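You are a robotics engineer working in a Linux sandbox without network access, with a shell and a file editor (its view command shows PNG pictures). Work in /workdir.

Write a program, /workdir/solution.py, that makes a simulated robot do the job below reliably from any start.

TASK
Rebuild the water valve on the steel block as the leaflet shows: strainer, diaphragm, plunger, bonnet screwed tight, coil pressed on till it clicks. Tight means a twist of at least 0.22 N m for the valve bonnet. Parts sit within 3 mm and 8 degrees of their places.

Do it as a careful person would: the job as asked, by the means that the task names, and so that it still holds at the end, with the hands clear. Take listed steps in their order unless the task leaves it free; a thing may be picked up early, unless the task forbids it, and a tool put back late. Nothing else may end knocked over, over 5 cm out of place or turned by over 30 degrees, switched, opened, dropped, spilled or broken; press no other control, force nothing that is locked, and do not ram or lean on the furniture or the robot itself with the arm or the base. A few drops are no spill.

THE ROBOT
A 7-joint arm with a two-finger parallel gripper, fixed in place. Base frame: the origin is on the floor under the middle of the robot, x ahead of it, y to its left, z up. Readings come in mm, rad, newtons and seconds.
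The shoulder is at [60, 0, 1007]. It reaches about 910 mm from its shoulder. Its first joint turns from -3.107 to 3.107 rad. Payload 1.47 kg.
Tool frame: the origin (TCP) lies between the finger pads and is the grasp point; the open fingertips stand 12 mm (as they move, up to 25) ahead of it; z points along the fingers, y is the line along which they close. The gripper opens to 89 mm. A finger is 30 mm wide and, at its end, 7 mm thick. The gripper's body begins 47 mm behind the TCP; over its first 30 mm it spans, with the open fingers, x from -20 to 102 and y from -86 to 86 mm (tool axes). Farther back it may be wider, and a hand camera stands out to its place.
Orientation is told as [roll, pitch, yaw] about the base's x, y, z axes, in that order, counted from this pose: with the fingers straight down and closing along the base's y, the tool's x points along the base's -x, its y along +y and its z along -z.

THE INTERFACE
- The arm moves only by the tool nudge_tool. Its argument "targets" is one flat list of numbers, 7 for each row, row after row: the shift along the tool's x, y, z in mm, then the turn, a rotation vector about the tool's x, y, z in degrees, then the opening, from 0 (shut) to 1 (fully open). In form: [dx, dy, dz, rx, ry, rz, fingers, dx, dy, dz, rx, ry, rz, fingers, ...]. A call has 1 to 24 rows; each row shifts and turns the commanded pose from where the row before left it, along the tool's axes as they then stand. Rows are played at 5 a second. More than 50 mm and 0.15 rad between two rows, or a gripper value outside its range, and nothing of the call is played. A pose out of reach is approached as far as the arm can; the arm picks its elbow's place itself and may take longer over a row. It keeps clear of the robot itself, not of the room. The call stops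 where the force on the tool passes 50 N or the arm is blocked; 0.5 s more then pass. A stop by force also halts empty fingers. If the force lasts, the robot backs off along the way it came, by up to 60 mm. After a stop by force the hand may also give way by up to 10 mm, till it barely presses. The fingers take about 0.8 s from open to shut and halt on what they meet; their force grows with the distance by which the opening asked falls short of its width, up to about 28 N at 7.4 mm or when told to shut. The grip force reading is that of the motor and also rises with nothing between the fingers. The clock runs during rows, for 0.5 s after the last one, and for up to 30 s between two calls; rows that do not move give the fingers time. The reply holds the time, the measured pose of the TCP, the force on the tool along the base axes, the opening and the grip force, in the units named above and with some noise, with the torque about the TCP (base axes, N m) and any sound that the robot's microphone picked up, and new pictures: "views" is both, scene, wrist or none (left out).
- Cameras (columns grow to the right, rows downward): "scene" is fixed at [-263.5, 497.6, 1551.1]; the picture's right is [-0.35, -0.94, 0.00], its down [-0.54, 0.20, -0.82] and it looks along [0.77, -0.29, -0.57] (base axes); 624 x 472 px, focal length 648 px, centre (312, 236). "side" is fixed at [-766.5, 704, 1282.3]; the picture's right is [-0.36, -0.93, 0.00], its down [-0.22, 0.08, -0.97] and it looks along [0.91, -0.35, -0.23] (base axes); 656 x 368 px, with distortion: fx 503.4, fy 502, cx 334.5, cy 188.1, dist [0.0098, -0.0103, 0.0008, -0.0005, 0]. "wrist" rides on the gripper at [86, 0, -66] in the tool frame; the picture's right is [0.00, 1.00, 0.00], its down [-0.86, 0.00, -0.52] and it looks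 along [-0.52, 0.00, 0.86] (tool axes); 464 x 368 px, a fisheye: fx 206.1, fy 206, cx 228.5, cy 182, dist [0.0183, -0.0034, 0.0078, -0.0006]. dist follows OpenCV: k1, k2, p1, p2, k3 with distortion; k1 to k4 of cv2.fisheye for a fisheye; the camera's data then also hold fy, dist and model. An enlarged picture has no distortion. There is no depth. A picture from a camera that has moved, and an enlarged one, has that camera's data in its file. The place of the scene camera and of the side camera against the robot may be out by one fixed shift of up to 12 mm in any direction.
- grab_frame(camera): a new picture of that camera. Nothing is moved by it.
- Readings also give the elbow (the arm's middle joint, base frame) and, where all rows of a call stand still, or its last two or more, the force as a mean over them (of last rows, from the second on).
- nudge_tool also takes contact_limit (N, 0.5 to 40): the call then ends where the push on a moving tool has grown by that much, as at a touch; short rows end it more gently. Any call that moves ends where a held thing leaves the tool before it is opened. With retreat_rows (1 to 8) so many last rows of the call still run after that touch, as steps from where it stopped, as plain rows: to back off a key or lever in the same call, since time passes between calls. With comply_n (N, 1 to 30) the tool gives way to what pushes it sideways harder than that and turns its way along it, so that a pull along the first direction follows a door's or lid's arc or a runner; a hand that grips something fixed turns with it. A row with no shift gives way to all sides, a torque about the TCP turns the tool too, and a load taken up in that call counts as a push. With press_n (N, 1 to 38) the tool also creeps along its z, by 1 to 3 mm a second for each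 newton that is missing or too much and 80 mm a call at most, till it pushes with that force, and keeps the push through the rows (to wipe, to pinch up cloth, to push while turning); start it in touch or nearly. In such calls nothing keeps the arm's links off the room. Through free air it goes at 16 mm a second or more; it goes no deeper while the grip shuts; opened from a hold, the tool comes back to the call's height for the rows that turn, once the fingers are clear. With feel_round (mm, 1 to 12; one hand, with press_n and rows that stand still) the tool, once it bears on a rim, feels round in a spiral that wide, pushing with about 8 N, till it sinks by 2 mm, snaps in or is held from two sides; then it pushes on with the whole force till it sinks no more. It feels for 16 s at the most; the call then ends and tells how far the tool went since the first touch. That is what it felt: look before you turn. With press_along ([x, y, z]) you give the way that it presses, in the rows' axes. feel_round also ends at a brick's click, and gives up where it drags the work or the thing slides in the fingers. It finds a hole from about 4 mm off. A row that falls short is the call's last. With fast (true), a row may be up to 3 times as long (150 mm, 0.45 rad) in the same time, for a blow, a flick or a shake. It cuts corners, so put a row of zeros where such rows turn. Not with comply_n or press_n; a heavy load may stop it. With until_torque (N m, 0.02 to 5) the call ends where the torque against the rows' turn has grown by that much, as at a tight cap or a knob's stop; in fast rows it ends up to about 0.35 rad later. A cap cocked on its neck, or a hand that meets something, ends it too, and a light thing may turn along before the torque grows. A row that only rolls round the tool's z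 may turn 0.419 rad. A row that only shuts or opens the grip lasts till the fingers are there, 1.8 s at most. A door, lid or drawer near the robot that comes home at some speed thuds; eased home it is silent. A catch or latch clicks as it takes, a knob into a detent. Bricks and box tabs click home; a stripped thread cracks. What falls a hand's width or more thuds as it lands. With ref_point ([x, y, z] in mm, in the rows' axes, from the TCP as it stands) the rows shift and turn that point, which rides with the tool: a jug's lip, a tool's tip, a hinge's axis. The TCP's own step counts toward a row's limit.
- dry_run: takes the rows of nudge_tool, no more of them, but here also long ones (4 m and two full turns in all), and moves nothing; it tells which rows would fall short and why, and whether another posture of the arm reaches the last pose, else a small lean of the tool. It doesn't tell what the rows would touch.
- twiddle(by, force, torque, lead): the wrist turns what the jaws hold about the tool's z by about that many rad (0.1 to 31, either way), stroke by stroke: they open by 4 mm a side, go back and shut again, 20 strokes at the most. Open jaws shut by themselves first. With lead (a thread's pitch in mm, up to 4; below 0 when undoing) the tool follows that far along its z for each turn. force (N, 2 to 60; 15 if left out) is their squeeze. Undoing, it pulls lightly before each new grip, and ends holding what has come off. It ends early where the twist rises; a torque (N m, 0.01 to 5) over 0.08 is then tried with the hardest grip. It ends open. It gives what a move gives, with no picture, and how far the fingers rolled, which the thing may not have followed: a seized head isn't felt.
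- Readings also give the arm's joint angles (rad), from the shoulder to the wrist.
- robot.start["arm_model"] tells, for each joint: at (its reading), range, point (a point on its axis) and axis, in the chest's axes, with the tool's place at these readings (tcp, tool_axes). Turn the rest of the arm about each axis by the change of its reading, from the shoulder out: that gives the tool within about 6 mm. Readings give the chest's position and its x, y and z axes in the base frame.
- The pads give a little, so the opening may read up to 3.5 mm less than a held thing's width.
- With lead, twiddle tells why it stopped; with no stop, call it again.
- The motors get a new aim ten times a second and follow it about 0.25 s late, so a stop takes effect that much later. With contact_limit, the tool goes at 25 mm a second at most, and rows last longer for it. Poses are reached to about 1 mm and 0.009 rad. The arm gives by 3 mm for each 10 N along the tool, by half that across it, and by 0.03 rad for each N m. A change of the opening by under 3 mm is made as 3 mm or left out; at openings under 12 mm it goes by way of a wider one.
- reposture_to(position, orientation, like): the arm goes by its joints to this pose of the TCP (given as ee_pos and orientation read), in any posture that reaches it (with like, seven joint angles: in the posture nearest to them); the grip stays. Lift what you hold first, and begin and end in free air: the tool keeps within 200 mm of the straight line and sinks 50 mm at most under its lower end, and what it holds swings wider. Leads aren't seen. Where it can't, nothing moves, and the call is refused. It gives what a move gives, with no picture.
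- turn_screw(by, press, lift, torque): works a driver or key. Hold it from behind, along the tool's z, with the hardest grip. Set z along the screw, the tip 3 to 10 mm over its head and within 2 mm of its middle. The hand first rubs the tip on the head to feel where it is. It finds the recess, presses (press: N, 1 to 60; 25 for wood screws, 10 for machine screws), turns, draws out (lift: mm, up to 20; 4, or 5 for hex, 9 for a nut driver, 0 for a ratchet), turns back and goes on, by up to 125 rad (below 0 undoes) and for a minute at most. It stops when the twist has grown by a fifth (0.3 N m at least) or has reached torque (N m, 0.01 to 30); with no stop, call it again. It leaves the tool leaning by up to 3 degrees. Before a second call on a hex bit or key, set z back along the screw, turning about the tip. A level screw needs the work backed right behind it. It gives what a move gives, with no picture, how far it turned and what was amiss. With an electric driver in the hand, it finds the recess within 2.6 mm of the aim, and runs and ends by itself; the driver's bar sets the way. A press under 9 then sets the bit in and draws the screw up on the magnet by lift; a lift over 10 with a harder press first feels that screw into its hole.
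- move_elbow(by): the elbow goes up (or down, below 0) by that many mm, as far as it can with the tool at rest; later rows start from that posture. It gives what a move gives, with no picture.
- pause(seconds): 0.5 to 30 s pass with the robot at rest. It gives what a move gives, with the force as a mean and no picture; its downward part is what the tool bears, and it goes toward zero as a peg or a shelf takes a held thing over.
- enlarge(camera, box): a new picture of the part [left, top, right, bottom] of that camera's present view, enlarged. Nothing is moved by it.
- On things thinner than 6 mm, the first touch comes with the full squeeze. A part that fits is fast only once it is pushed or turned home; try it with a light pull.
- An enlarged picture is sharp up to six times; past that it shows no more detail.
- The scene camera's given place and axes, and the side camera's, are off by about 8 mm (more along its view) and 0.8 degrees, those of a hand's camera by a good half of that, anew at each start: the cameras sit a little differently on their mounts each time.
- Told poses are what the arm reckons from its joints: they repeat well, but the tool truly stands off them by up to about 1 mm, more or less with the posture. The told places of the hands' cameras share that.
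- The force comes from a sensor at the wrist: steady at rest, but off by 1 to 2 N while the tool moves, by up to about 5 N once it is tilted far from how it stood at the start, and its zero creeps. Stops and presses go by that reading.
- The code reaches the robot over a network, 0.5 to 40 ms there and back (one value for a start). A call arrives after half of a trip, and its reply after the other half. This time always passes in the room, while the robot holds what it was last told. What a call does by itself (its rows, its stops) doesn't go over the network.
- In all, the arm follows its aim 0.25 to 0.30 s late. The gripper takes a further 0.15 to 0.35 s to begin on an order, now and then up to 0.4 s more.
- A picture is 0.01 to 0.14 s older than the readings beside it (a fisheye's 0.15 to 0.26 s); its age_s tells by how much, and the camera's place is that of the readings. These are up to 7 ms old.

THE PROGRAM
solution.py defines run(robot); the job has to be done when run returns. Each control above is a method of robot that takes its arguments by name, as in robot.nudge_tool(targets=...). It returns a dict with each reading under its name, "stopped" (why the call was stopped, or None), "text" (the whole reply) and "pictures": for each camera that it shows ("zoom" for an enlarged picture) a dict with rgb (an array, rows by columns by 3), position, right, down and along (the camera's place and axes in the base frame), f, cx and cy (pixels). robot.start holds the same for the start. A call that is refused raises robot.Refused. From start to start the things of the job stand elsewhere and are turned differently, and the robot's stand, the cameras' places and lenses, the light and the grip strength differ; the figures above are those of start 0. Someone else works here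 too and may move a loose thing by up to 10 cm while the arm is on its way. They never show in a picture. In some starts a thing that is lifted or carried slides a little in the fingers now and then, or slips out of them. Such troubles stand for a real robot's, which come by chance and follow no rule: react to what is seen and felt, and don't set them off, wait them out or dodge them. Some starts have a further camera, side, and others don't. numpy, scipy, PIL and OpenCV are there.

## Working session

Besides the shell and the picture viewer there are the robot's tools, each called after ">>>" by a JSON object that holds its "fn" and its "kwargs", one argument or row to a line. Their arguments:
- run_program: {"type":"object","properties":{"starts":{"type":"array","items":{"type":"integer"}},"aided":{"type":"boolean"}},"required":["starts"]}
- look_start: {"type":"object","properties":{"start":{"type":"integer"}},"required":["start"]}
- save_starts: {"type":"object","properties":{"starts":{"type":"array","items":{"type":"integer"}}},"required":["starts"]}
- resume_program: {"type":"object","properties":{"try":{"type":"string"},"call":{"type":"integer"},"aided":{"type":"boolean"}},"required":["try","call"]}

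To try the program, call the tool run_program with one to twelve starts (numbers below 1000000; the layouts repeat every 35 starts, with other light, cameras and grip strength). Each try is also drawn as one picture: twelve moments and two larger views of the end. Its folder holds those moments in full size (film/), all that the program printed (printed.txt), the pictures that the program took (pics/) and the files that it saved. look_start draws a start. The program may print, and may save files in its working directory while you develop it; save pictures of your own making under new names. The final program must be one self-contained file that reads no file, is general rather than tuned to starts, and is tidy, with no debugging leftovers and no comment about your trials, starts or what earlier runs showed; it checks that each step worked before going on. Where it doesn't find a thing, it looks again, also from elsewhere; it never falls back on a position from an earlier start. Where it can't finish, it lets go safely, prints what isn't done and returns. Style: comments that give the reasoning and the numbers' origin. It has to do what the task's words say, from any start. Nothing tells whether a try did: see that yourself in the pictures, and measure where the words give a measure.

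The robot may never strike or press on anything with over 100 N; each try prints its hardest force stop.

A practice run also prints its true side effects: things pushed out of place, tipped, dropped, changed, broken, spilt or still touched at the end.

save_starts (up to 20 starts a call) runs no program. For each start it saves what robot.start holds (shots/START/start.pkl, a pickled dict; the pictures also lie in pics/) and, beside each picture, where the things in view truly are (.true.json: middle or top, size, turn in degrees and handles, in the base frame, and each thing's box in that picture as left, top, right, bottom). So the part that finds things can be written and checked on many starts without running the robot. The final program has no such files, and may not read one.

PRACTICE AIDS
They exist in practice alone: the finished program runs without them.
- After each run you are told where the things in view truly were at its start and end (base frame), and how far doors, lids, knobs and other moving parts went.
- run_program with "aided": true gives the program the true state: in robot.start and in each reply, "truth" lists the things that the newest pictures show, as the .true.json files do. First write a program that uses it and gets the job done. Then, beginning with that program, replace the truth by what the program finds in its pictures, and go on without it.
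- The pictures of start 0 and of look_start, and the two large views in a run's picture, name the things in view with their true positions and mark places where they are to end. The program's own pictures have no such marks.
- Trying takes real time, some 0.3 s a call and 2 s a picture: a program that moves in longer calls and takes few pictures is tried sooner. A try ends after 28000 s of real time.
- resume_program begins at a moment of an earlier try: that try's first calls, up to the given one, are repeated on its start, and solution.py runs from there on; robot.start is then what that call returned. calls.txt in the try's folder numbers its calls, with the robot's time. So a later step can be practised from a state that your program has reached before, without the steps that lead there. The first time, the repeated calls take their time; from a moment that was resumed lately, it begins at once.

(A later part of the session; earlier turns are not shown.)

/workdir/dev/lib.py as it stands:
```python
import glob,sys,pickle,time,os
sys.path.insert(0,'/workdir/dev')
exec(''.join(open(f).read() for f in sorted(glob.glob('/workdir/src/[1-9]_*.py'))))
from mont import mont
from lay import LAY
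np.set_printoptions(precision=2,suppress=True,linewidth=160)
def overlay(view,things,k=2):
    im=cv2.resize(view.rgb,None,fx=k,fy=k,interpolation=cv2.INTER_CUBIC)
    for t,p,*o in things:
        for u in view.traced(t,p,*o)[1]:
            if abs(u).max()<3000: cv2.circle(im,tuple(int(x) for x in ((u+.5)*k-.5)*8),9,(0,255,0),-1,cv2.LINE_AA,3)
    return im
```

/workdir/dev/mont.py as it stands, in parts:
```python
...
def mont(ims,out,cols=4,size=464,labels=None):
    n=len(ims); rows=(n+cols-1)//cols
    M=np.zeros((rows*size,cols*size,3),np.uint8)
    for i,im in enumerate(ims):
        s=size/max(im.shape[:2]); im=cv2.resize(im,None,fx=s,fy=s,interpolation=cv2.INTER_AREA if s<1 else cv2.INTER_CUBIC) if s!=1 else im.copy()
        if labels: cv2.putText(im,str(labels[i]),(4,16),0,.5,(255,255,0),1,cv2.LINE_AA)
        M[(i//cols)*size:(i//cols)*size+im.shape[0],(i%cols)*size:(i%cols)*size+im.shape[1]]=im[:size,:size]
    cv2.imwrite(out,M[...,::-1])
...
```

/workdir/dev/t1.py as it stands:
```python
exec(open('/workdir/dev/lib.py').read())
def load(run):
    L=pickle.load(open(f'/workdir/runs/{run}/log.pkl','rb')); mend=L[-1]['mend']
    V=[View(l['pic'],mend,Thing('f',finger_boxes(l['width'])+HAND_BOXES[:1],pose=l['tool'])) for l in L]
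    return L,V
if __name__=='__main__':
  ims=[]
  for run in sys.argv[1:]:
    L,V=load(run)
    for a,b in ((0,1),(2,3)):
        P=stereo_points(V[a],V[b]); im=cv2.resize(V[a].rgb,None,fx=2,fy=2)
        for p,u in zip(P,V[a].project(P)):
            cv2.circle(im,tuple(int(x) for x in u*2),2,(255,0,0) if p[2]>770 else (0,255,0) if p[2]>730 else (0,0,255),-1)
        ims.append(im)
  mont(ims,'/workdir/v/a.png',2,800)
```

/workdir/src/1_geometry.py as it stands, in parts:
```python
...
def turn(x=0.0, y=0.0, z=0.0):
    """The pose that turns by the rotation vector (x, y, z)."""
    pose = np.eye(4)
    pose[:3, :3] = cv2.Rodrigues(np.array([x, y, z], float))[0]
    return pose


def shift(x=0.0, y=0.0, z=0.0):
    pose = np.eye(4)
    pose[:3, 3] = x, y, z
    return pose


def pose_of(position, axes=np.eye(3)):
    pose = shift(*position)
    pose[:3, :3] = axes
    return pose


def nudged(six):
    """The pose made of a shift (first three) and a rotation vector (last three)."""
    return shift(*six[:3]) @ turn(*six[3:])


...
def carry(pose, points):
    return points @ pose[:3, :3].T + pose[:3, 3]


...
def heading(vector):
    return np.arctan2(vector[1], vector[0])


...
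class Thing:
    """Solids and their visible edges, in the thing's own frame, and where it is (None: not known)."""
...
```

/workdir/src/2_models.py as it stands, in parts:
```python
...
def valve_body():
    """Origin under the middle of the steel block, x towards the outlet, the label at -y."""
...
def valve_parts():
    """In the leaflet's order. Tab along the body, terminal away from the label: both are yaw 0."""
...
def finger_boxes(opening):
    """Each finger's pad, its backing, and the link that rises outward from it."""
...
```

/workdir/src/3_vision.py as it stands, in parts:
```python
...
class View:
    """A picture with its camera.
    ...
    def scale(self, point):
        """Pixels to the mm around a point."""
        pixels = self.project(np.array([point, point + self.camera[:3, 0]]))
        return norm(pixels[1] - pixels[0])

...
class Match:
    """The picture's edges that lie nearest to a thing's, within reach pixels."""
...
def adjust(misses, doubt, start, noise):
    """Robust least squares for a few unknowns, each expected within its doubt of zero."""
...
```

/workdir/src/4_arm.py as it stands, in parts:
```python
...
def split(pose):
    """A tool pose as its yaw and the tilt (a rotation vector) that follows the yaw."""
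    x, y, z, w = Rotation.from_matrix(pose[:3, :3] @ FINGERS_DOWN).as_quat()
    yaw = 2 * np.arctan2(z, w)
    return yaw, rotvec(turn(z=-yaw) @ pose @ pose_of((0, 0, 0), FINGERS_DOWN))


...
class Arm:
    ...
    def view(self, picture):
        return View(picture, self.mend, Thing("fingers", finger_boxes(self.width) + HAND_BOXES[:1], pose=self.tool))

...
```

View /workdir/v/a.png

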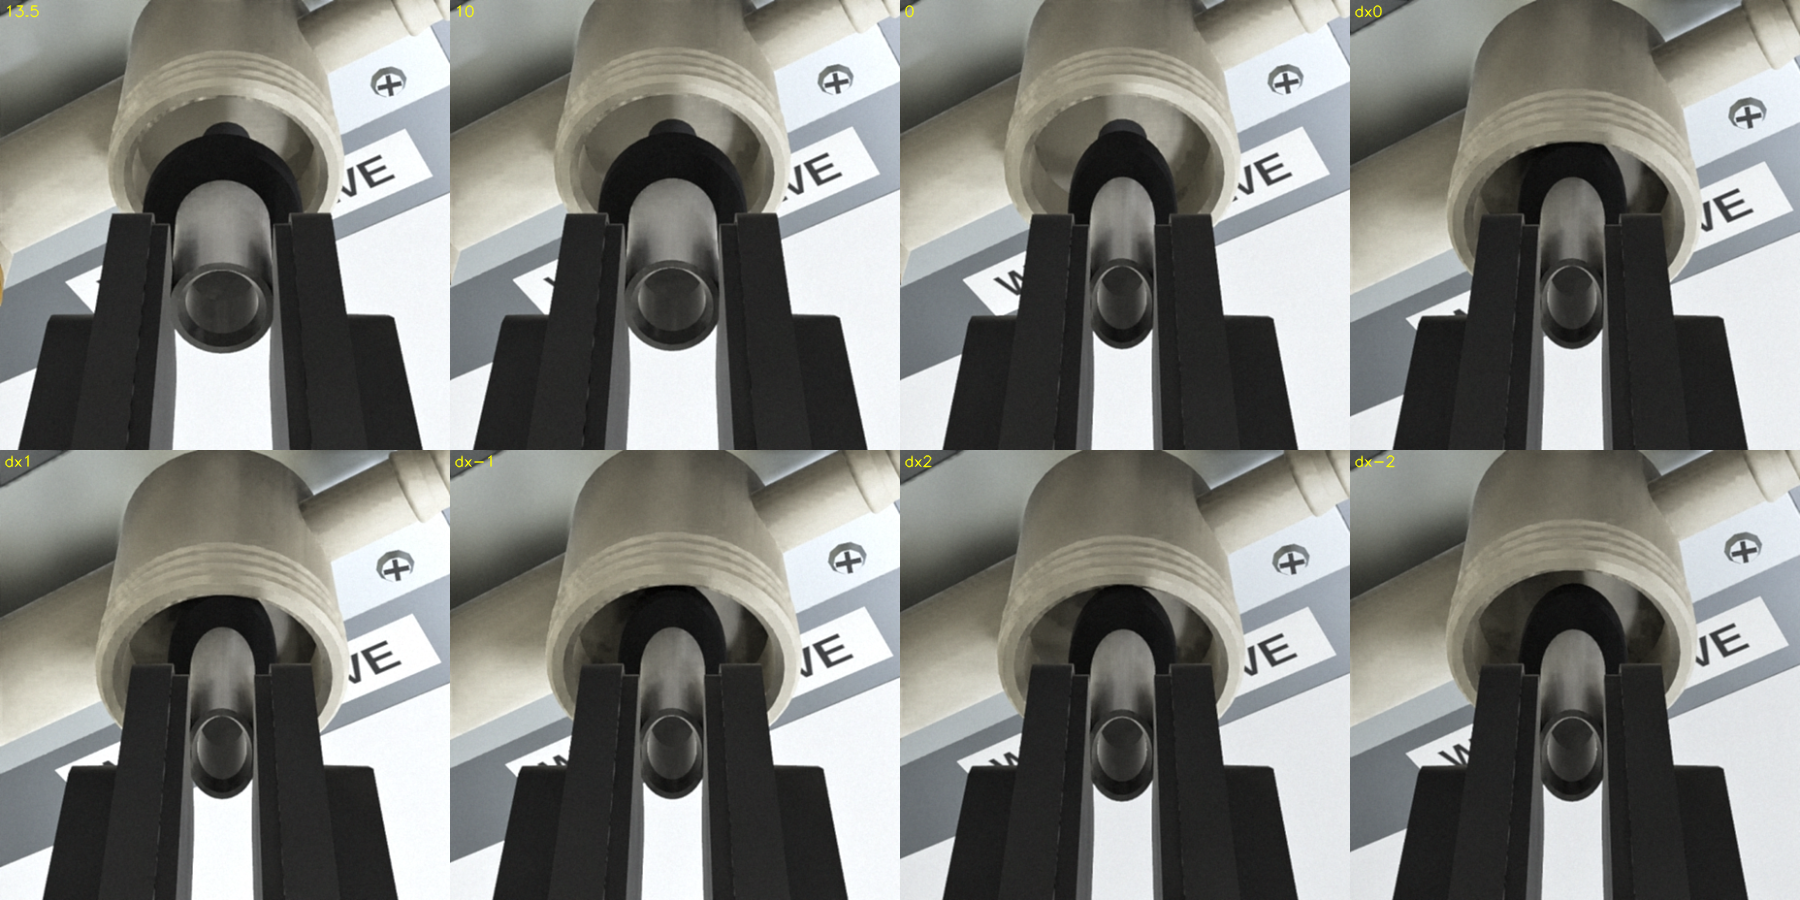

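```bash
cd /workdir/dev; cat > t9.py <<'E'
from t1 import *
import copy
P={p.name:p for p in valve_parts()}; P['valve body']=valve_body()
ims=[];lab=[]
for a in sys.argv[1:]:
    run,ii=a.split(':'); L,V=load(run)
    for i in map(int,ii.split(',')):
        l=L[i]; f=l['fits'][0]; oth=[]
        for n,p in f['others']:
            if n in P: o=copy.copy(P[n]); o.pose=p; oth.append(o)
        t=P[f['name']]; t.squeeze=l['width']/16 if f['name']=='diaphragm' and l['width']<15 else 1
        ims.append(overlay(V[i],[(t,f['pose'],oth)])); lab.append(f"{run} {i} {f['share']:.2f}")
mont(ims,'/workdir/v/a.png',3,620,lab)
E
python3 t9.py 021_start4:22,23,25 021_start1:32 021_start6:21,22; grep -n see_in_hand ../runs/021_start6/printed.txt | head -3 | cut -c1-200
```

```text
21:  [64s pic 20 cpu 0.2] see_in_hand [0.65, 0.74] w3.9 in_hand [ 4.58  0.03 41.81] sl-0.7 seat [202.52   0.98 -15.69] err [-0.81 -0.01 -0.81] y-2.0/178.0 t1.1/0 TH[ 3.6  -0.08 27.7 ]
22:  [68s pic 21 cpu 0.1] see_in_hand [0.52, 0.79] w3.9 in_hand [ 2.62 -0.03 45.04] sl-2.6 seat [-1.54  0.39 17.85] err [ 2.12 -0.58 -4.27] y-13.7/166.0 t2.0/1 TH[ 4.18 -0.15 27.46]
25:  [71s pic 23 cpu 0.1] see_in_hand [0.78, 0.78] w3.9 in_hand [ 2.85 -0.19 45.05] sl-2.7 seat [-0.96  0.29  9.39] err [ 1.45 -0.29 -3.73] y-13.5/167.0 t0.3/3 TH[ 3.55 -0.46 27.99]
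```

View /workdir/v/a.png

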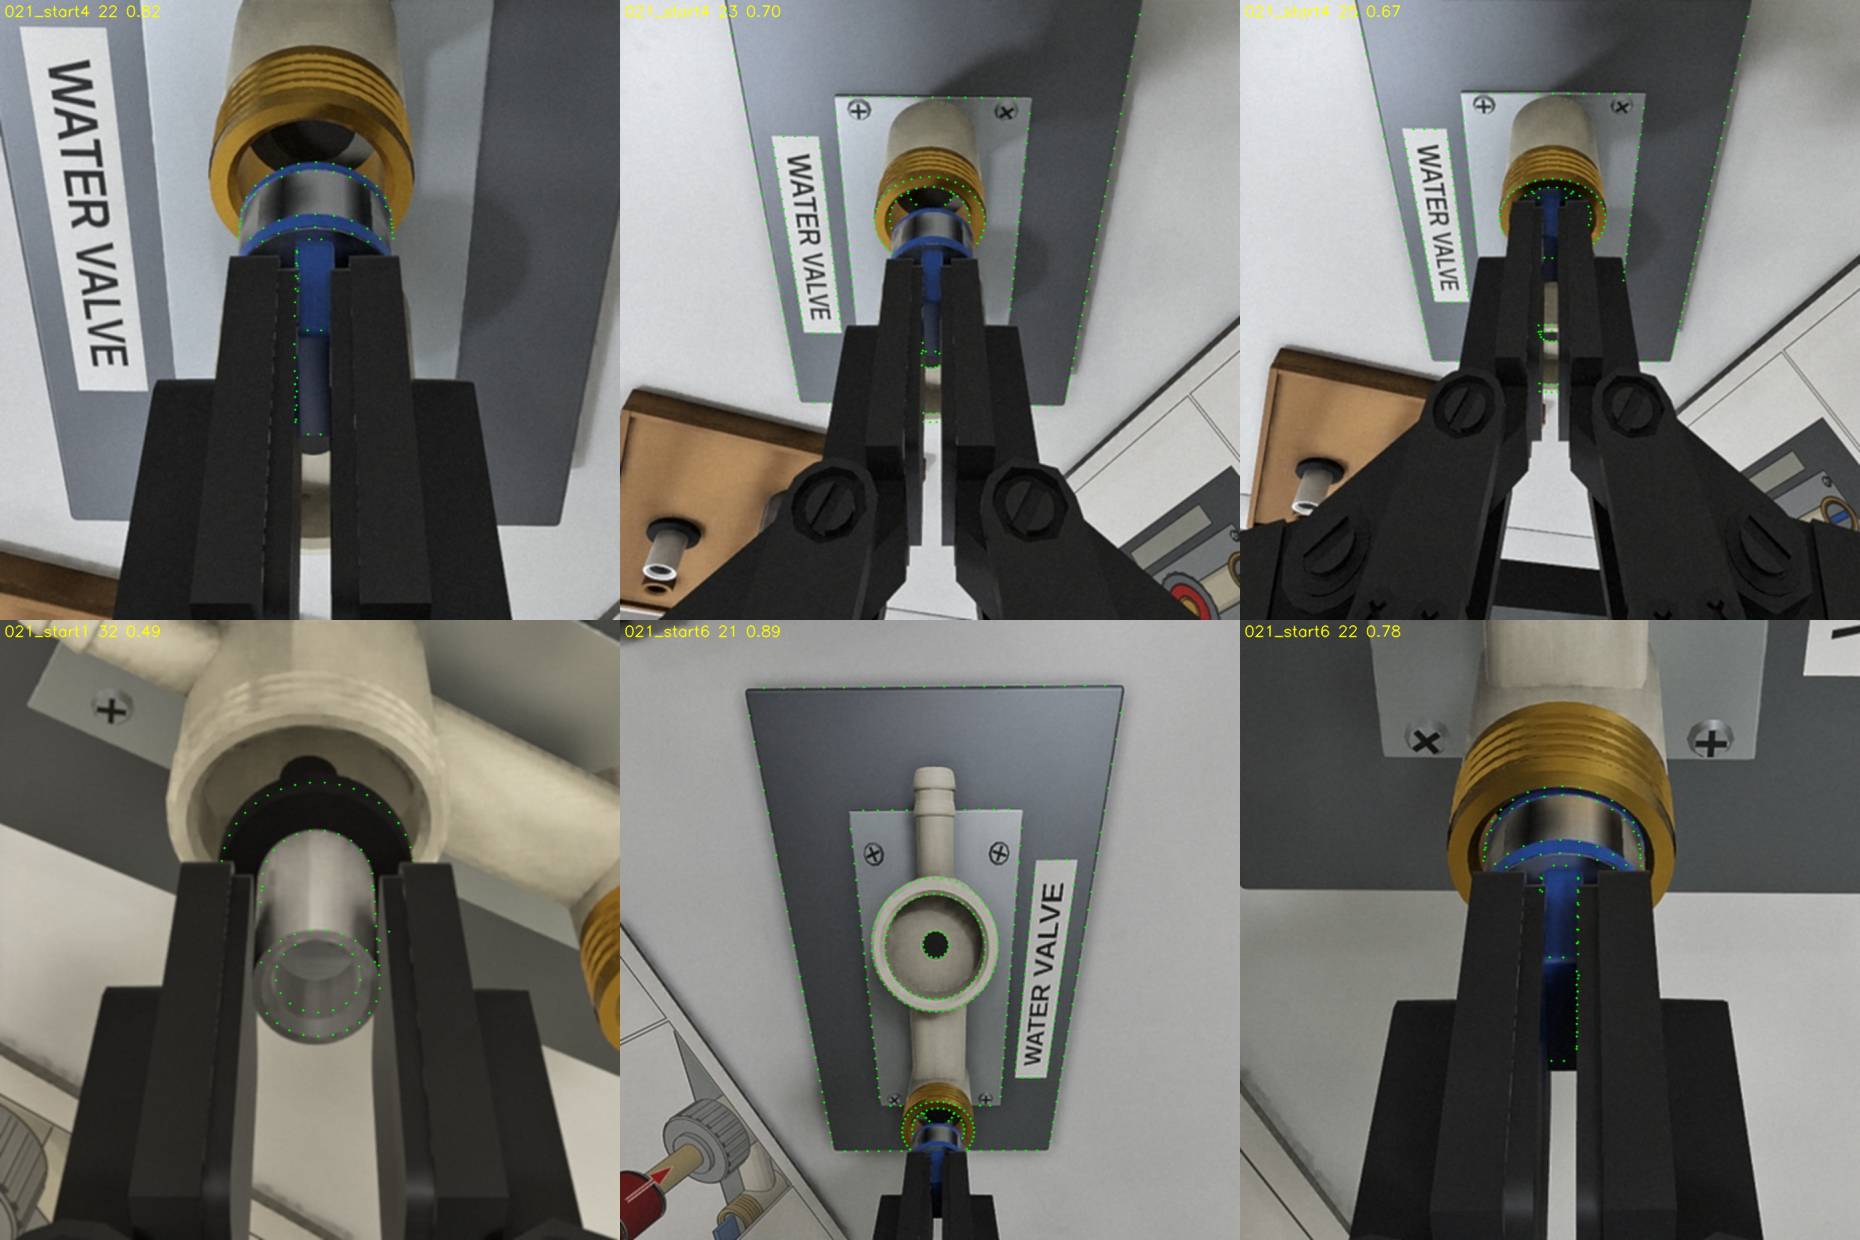

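```bash
cd /workdir/dev; cat > t10.py <<'E'
from t1 import *
C=dict(strainer=(0,0,13.3),diaphragm=(0,0,10),plunger=(0,0,14),bonnet=(0,0,28),coil=(0,3,14)); C['valve body']=(0,0,28)
R={}
for run in ['018_start19','021_start1','021_start2','021_start4','021_start5','021_start6','021_start7','021_start8']:
    L=pickle.load(open(f'/workdir/runs/{run}/log.pkl','rb')); rr={}
    for i,l in enumerate(L[11:]):
        if not l['fits']: continue
        f=l['fits'][0]; n=f['name']; held=n!='valve body' and f['about'] is not None and f['doubt'][0]==1
        if not held: f=l['fits'][-1] if n=='valve body' else max(l['fits'],key=lambda f:f['share'])
        n=f['name']; t=l['truth'].get(n.split()[-1])
        if not t or f['share']<.5: continue
        e=l['tool'][:3,:3].T@(carry(f['pose'],np.array(C[n],float))-t['centre'])
        d=norm(f['pose'][:3,3]-l['tool'][:3,3])
        if norm(e)>3 or d>130: continue
        k='body' if n=='valve body' else ('held ' if held else 'free ')+n
        R.setdefault(k,[]).append(e); rr.setdefault(k.split()[0],[]).append(e)
    print(run,{k:np.mean(v,0).round(2).tolist() for k,v in rr.items()})
for k in sorted(R): print(k,len(R[k]),np.mean(R[k],0),np.std(R[k],0))
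E
python3 t10.py
```

```text
018_start19 {'free': [0.55, -0.35, -0.06], 'held': [0.27, -0.49, 0.47], 'body': [0.59, -0.53, 0.22]}
021_start1 {'free': [0.33, -0.47, -0.25], 'held': [-0.12, 0.06, 0.34], 'body': [-0.6, -0.62, 0.12]}
021_start2 {'free': [-0.06, -0.09, -0.07], 'held': [-0.09, -0.39, 0.09], 'body': [0.13, -0.13, 0.01]}
021_start4 {'free': [-0.23, -0.24, -1.27], 'held': [0.39, -0.12, -0.82], 'body': [-0.29, -0.03, -0.98]}
021_start5 {'free': [0.19, -0.26, 0.39], 'held': [-0.26, -0.45, 0.82], 'body': [0.11, 0.04, 0.72]}
021_start6 {'free': [0.49, -0.7, 0.21], 'held': [-0.09, -0.59, 0.49], 'body': [0.36, 0.07, 0.47]}
021_start7 {'free': [0.09, -0.09, -0.11], 'held': [-0.28, -0.33, 0.31], 'body': [0.03, -0.14, 0.2]}
021_start8 {'free': [-0.03, -0.48, 0.53], 'held': [-0.15, -0.35, 0.61], 'body': [0.0, -1.12, 0.53]}
body 136 [ 0.17 -0.29  0.28] [0.69 0.64 0.39]
free bonnet 77 [ 0.36 -0.31  0.22] [0.5  0.46 0.44]
free coil 18 [-0.16 -0.39  0.08] [0.41 0.76 0.73]
free diaphragm 15 [-0.18 -0.48  0.15] [0.56 0.63 0.47]
free plunger 12 [ 0.04 -0.24  0.15] [0.83 0.57 0.86]
free strainer 24 [ 0.22 -0.26 -0.3 ] [0.6  0.63 0.52]
held bonnet 20 [ 0.19 -0.74  0.17] [0.47 0.35 0.42]
held coil 20 [-0.34  0.    0.38] [0.48 0.52 0.51]
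held diaphragm 31 [ 0.04 -0.4   0.05] [0.55 0.57 0.74]
held plunger 15 [-0.44 -0.5   0.43] [0.6  0.25 0.32]
held strainer 30 [ 0.03 -0.3   0.51] [0.71 0.54 0.51]
```

```bash
cd /workdir/dev; cat > t11.py <<'E'
from t1 import *
# squeeze of the diaphragm at full grip
L0,V0=load('021_start4'); mend=L0[-1]['mend']; f=L0[35]['fits'][0]
L=pickle.load(open('/workdir/runs/022_start4/log.pkl','rb'))
d=valve_parts()[1]; inh=inv(L0[35]['tool'])@f['pose']
for l in L[:4]:
    tool=pose_of(l['p'],l['R']); v=View(l['pic'],mend,Thing('f',finger_boxes(l['width'])+HAND_BOXES[:1],pose=tool))
    r=[]
    for s in np.arange(.5,1.01,.04):
        d.squeeze=s; p,sh=fit([v],d,tool@inh,[1,1,1.5,.008,.012,.01],1.5); r.append((round(float(s),2),round(float(sh),2)))
    print(l['width'],round(l['width']/16,2),r)
# calibration views
for run in ['018_start19','021_start1','021_start2','021_start3','021_start4','021_start5','021_start6','021_start7','021_start8']:
    L,V=load(run); b=valve_body(); out=[]
    for i in range(5,11):
        if not L[i]['fits'] or L[i]['fits'][-1]['name']!='valve body': continue
        f=L[i]['fits'][-1]; v=View(L[i]['pic'],np.eye(4),V[i].fingers[0]); m=Match(v,b,f['pose'],1.5); out.append((f['share'],m))
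    ms=[m for s,m in out if s>.55]; P=L[4]['fits'][-1]['pose'] if 0 else out and L[5]['fits'][-1]['pose']; P=shift(*P[:3,3])@turn(z=heading(P[:3,0]))
    misses=lambda values: np.concatenate([m.misses(P @ nudged(values[:6]), nudged(values[6:])) for m in ms])
    doubt, values = np.array([20, 20, 20, 1e-4, 1e-4, .05, 8, 8, 8, .015, .015, .015]), np.zeros(12)
    for noise in 40, 10, 3, 2: values = adjust(misses, doubt, values, noise)
    print(run,[round(float(s),2) for s,m in out],[round(float(np.percentile(abs(m.misses(P @ nudged(values[:6]), nudged(values[6:]))),75)/m.view.scale(P[:3,3])),2) for m in ms],values[6:9],values[9:]/DEG,P[2,3]+values[2])
E
python3 t11.py
```

```text
13.2 0.82 [(0.5, 0.32), (0.54, 0.4), (0.58, 0.36), (0.62, 0.35), (0.66, 0.34), (0.7, 0.36), (0.74, 0.52), (0.78, 0.75), (0.82, 0.7), (0.86, 0.71), (0.9, 0.6), (0.94, 0.36), (0.98, 0.3)]
12.4 0.78 [(0.5, 0.32), (0.54, 0.31), (0.58, 0.37), (0.62, 0.33), (0.66, 0.43), (0.7, 0.69), (0.74, 0.79), (0.78, 0.67), (0.82, 0.68), (0.86, 0.49), (0.9, 0.33), (0.94, 0.3), (0.98, 0.32)]
8.9 0.56 [(0.5, 0.58), (0.54, 0.74), (0.58, 0.66), (0.62, 0.61), (0.66, 0.44), (0.7, 0.42), (0.74, 0.25), (0.78, 0.23), (0.82, 0.22), (0.86, 0.26), (0.9, 0.24), (0.94, 0.23), (0.98, 0.1)]
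8.9 0.56 [(0.5, 0.64), (0.54, 0.65), (0.58, 0.69), (0.62, 0.62), (0.66, 0.5), (0.7, 0.36), (0.74, 0.38), (0.78, 0.33), (0.82, 0.21), (0.86, 0.3), (0.9, 0.39), (0.94, 0.31), (0.98, 0.44)]
018_start19 [0.87, 0.88, 0.84, 0.9, 0.91, 0.89] [0.31, 0.32, 0.31, 0.58, 0.38, 0.32] [-1.88 -1.58 10.73] [ 0.52 -0.01  0.46] 749.7651397008516
021_start1 [0.84, 0.88, 0.84, 0.83, 0.89, 0.85] [0.32, 0.37, 0.43, 0.8, 0.5, 0.28] [-0.9  -0.82  1.56] [0.32 0.22 0.14] 749.9953132668587
021_start2 [0.88, 0.9, 0.85, 0.87, 0.87, 0.86] [0.18, 0.19, 0.23, 0.22, 0.15, 0.16] [0.56 0.13 6.6 ] [-0.19  0.2   0.36] 750.0021457898197
021_start3 [0.82, 0.84, 0.75, 0.85, 0.1, 0.11] [0.65, 0.68, 6.09, 9.02] [-7.24  2.28  0.56] [-0.99  2.28 -3.41] 754.5306286048738
021_start4 [0.8, 0.82, 0.87, 0.79, 0.82, 0.8] [0.41, 0.39, 0.42, 1.01, 0.44, 0.29] [ 1.57 -3.17  4.05] [-0.14 -0.11 -0.43] 750.5973803930677
021_start5 [0.8, 0.85, 0.83, 0.87, 0.87, 0.84] [0.23, 0.37, 0.57, 0.31, 0.33, 0.27] [ -5.29  -3.98 -12.39] [ 0.17 -0.   -0.21] 749.4655769052735
021_start6 [0.82, 0.82, 0.81, 0.87, 0.86, 0.88] [0.36, 0.25, 0.62, 0.21, 0.22, 0.38] [ 1.64  0.84 -0.8 ] [0.61 0.3  0.41] 749.5849562622722
021_start7 [0.84, 0.85, 0.81, 0.91, 0.89, 0.86] [0.27, 0.28, 0.43, 0.33, 0.21, 0.45] [ 1.37 -3.22 -1.75] [ 0.24  0.18 -0.16] 749.8178168126675
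021_start8 [0.89, 0.89, 0.83, 0.84, 0.87, 0.88] [0.15, 0.22, 0.25, 0.3, 0.31, 0.28] [13.49 -0.2   0.77] [-0.17 -0.11  0.21] 749.53812367818
```

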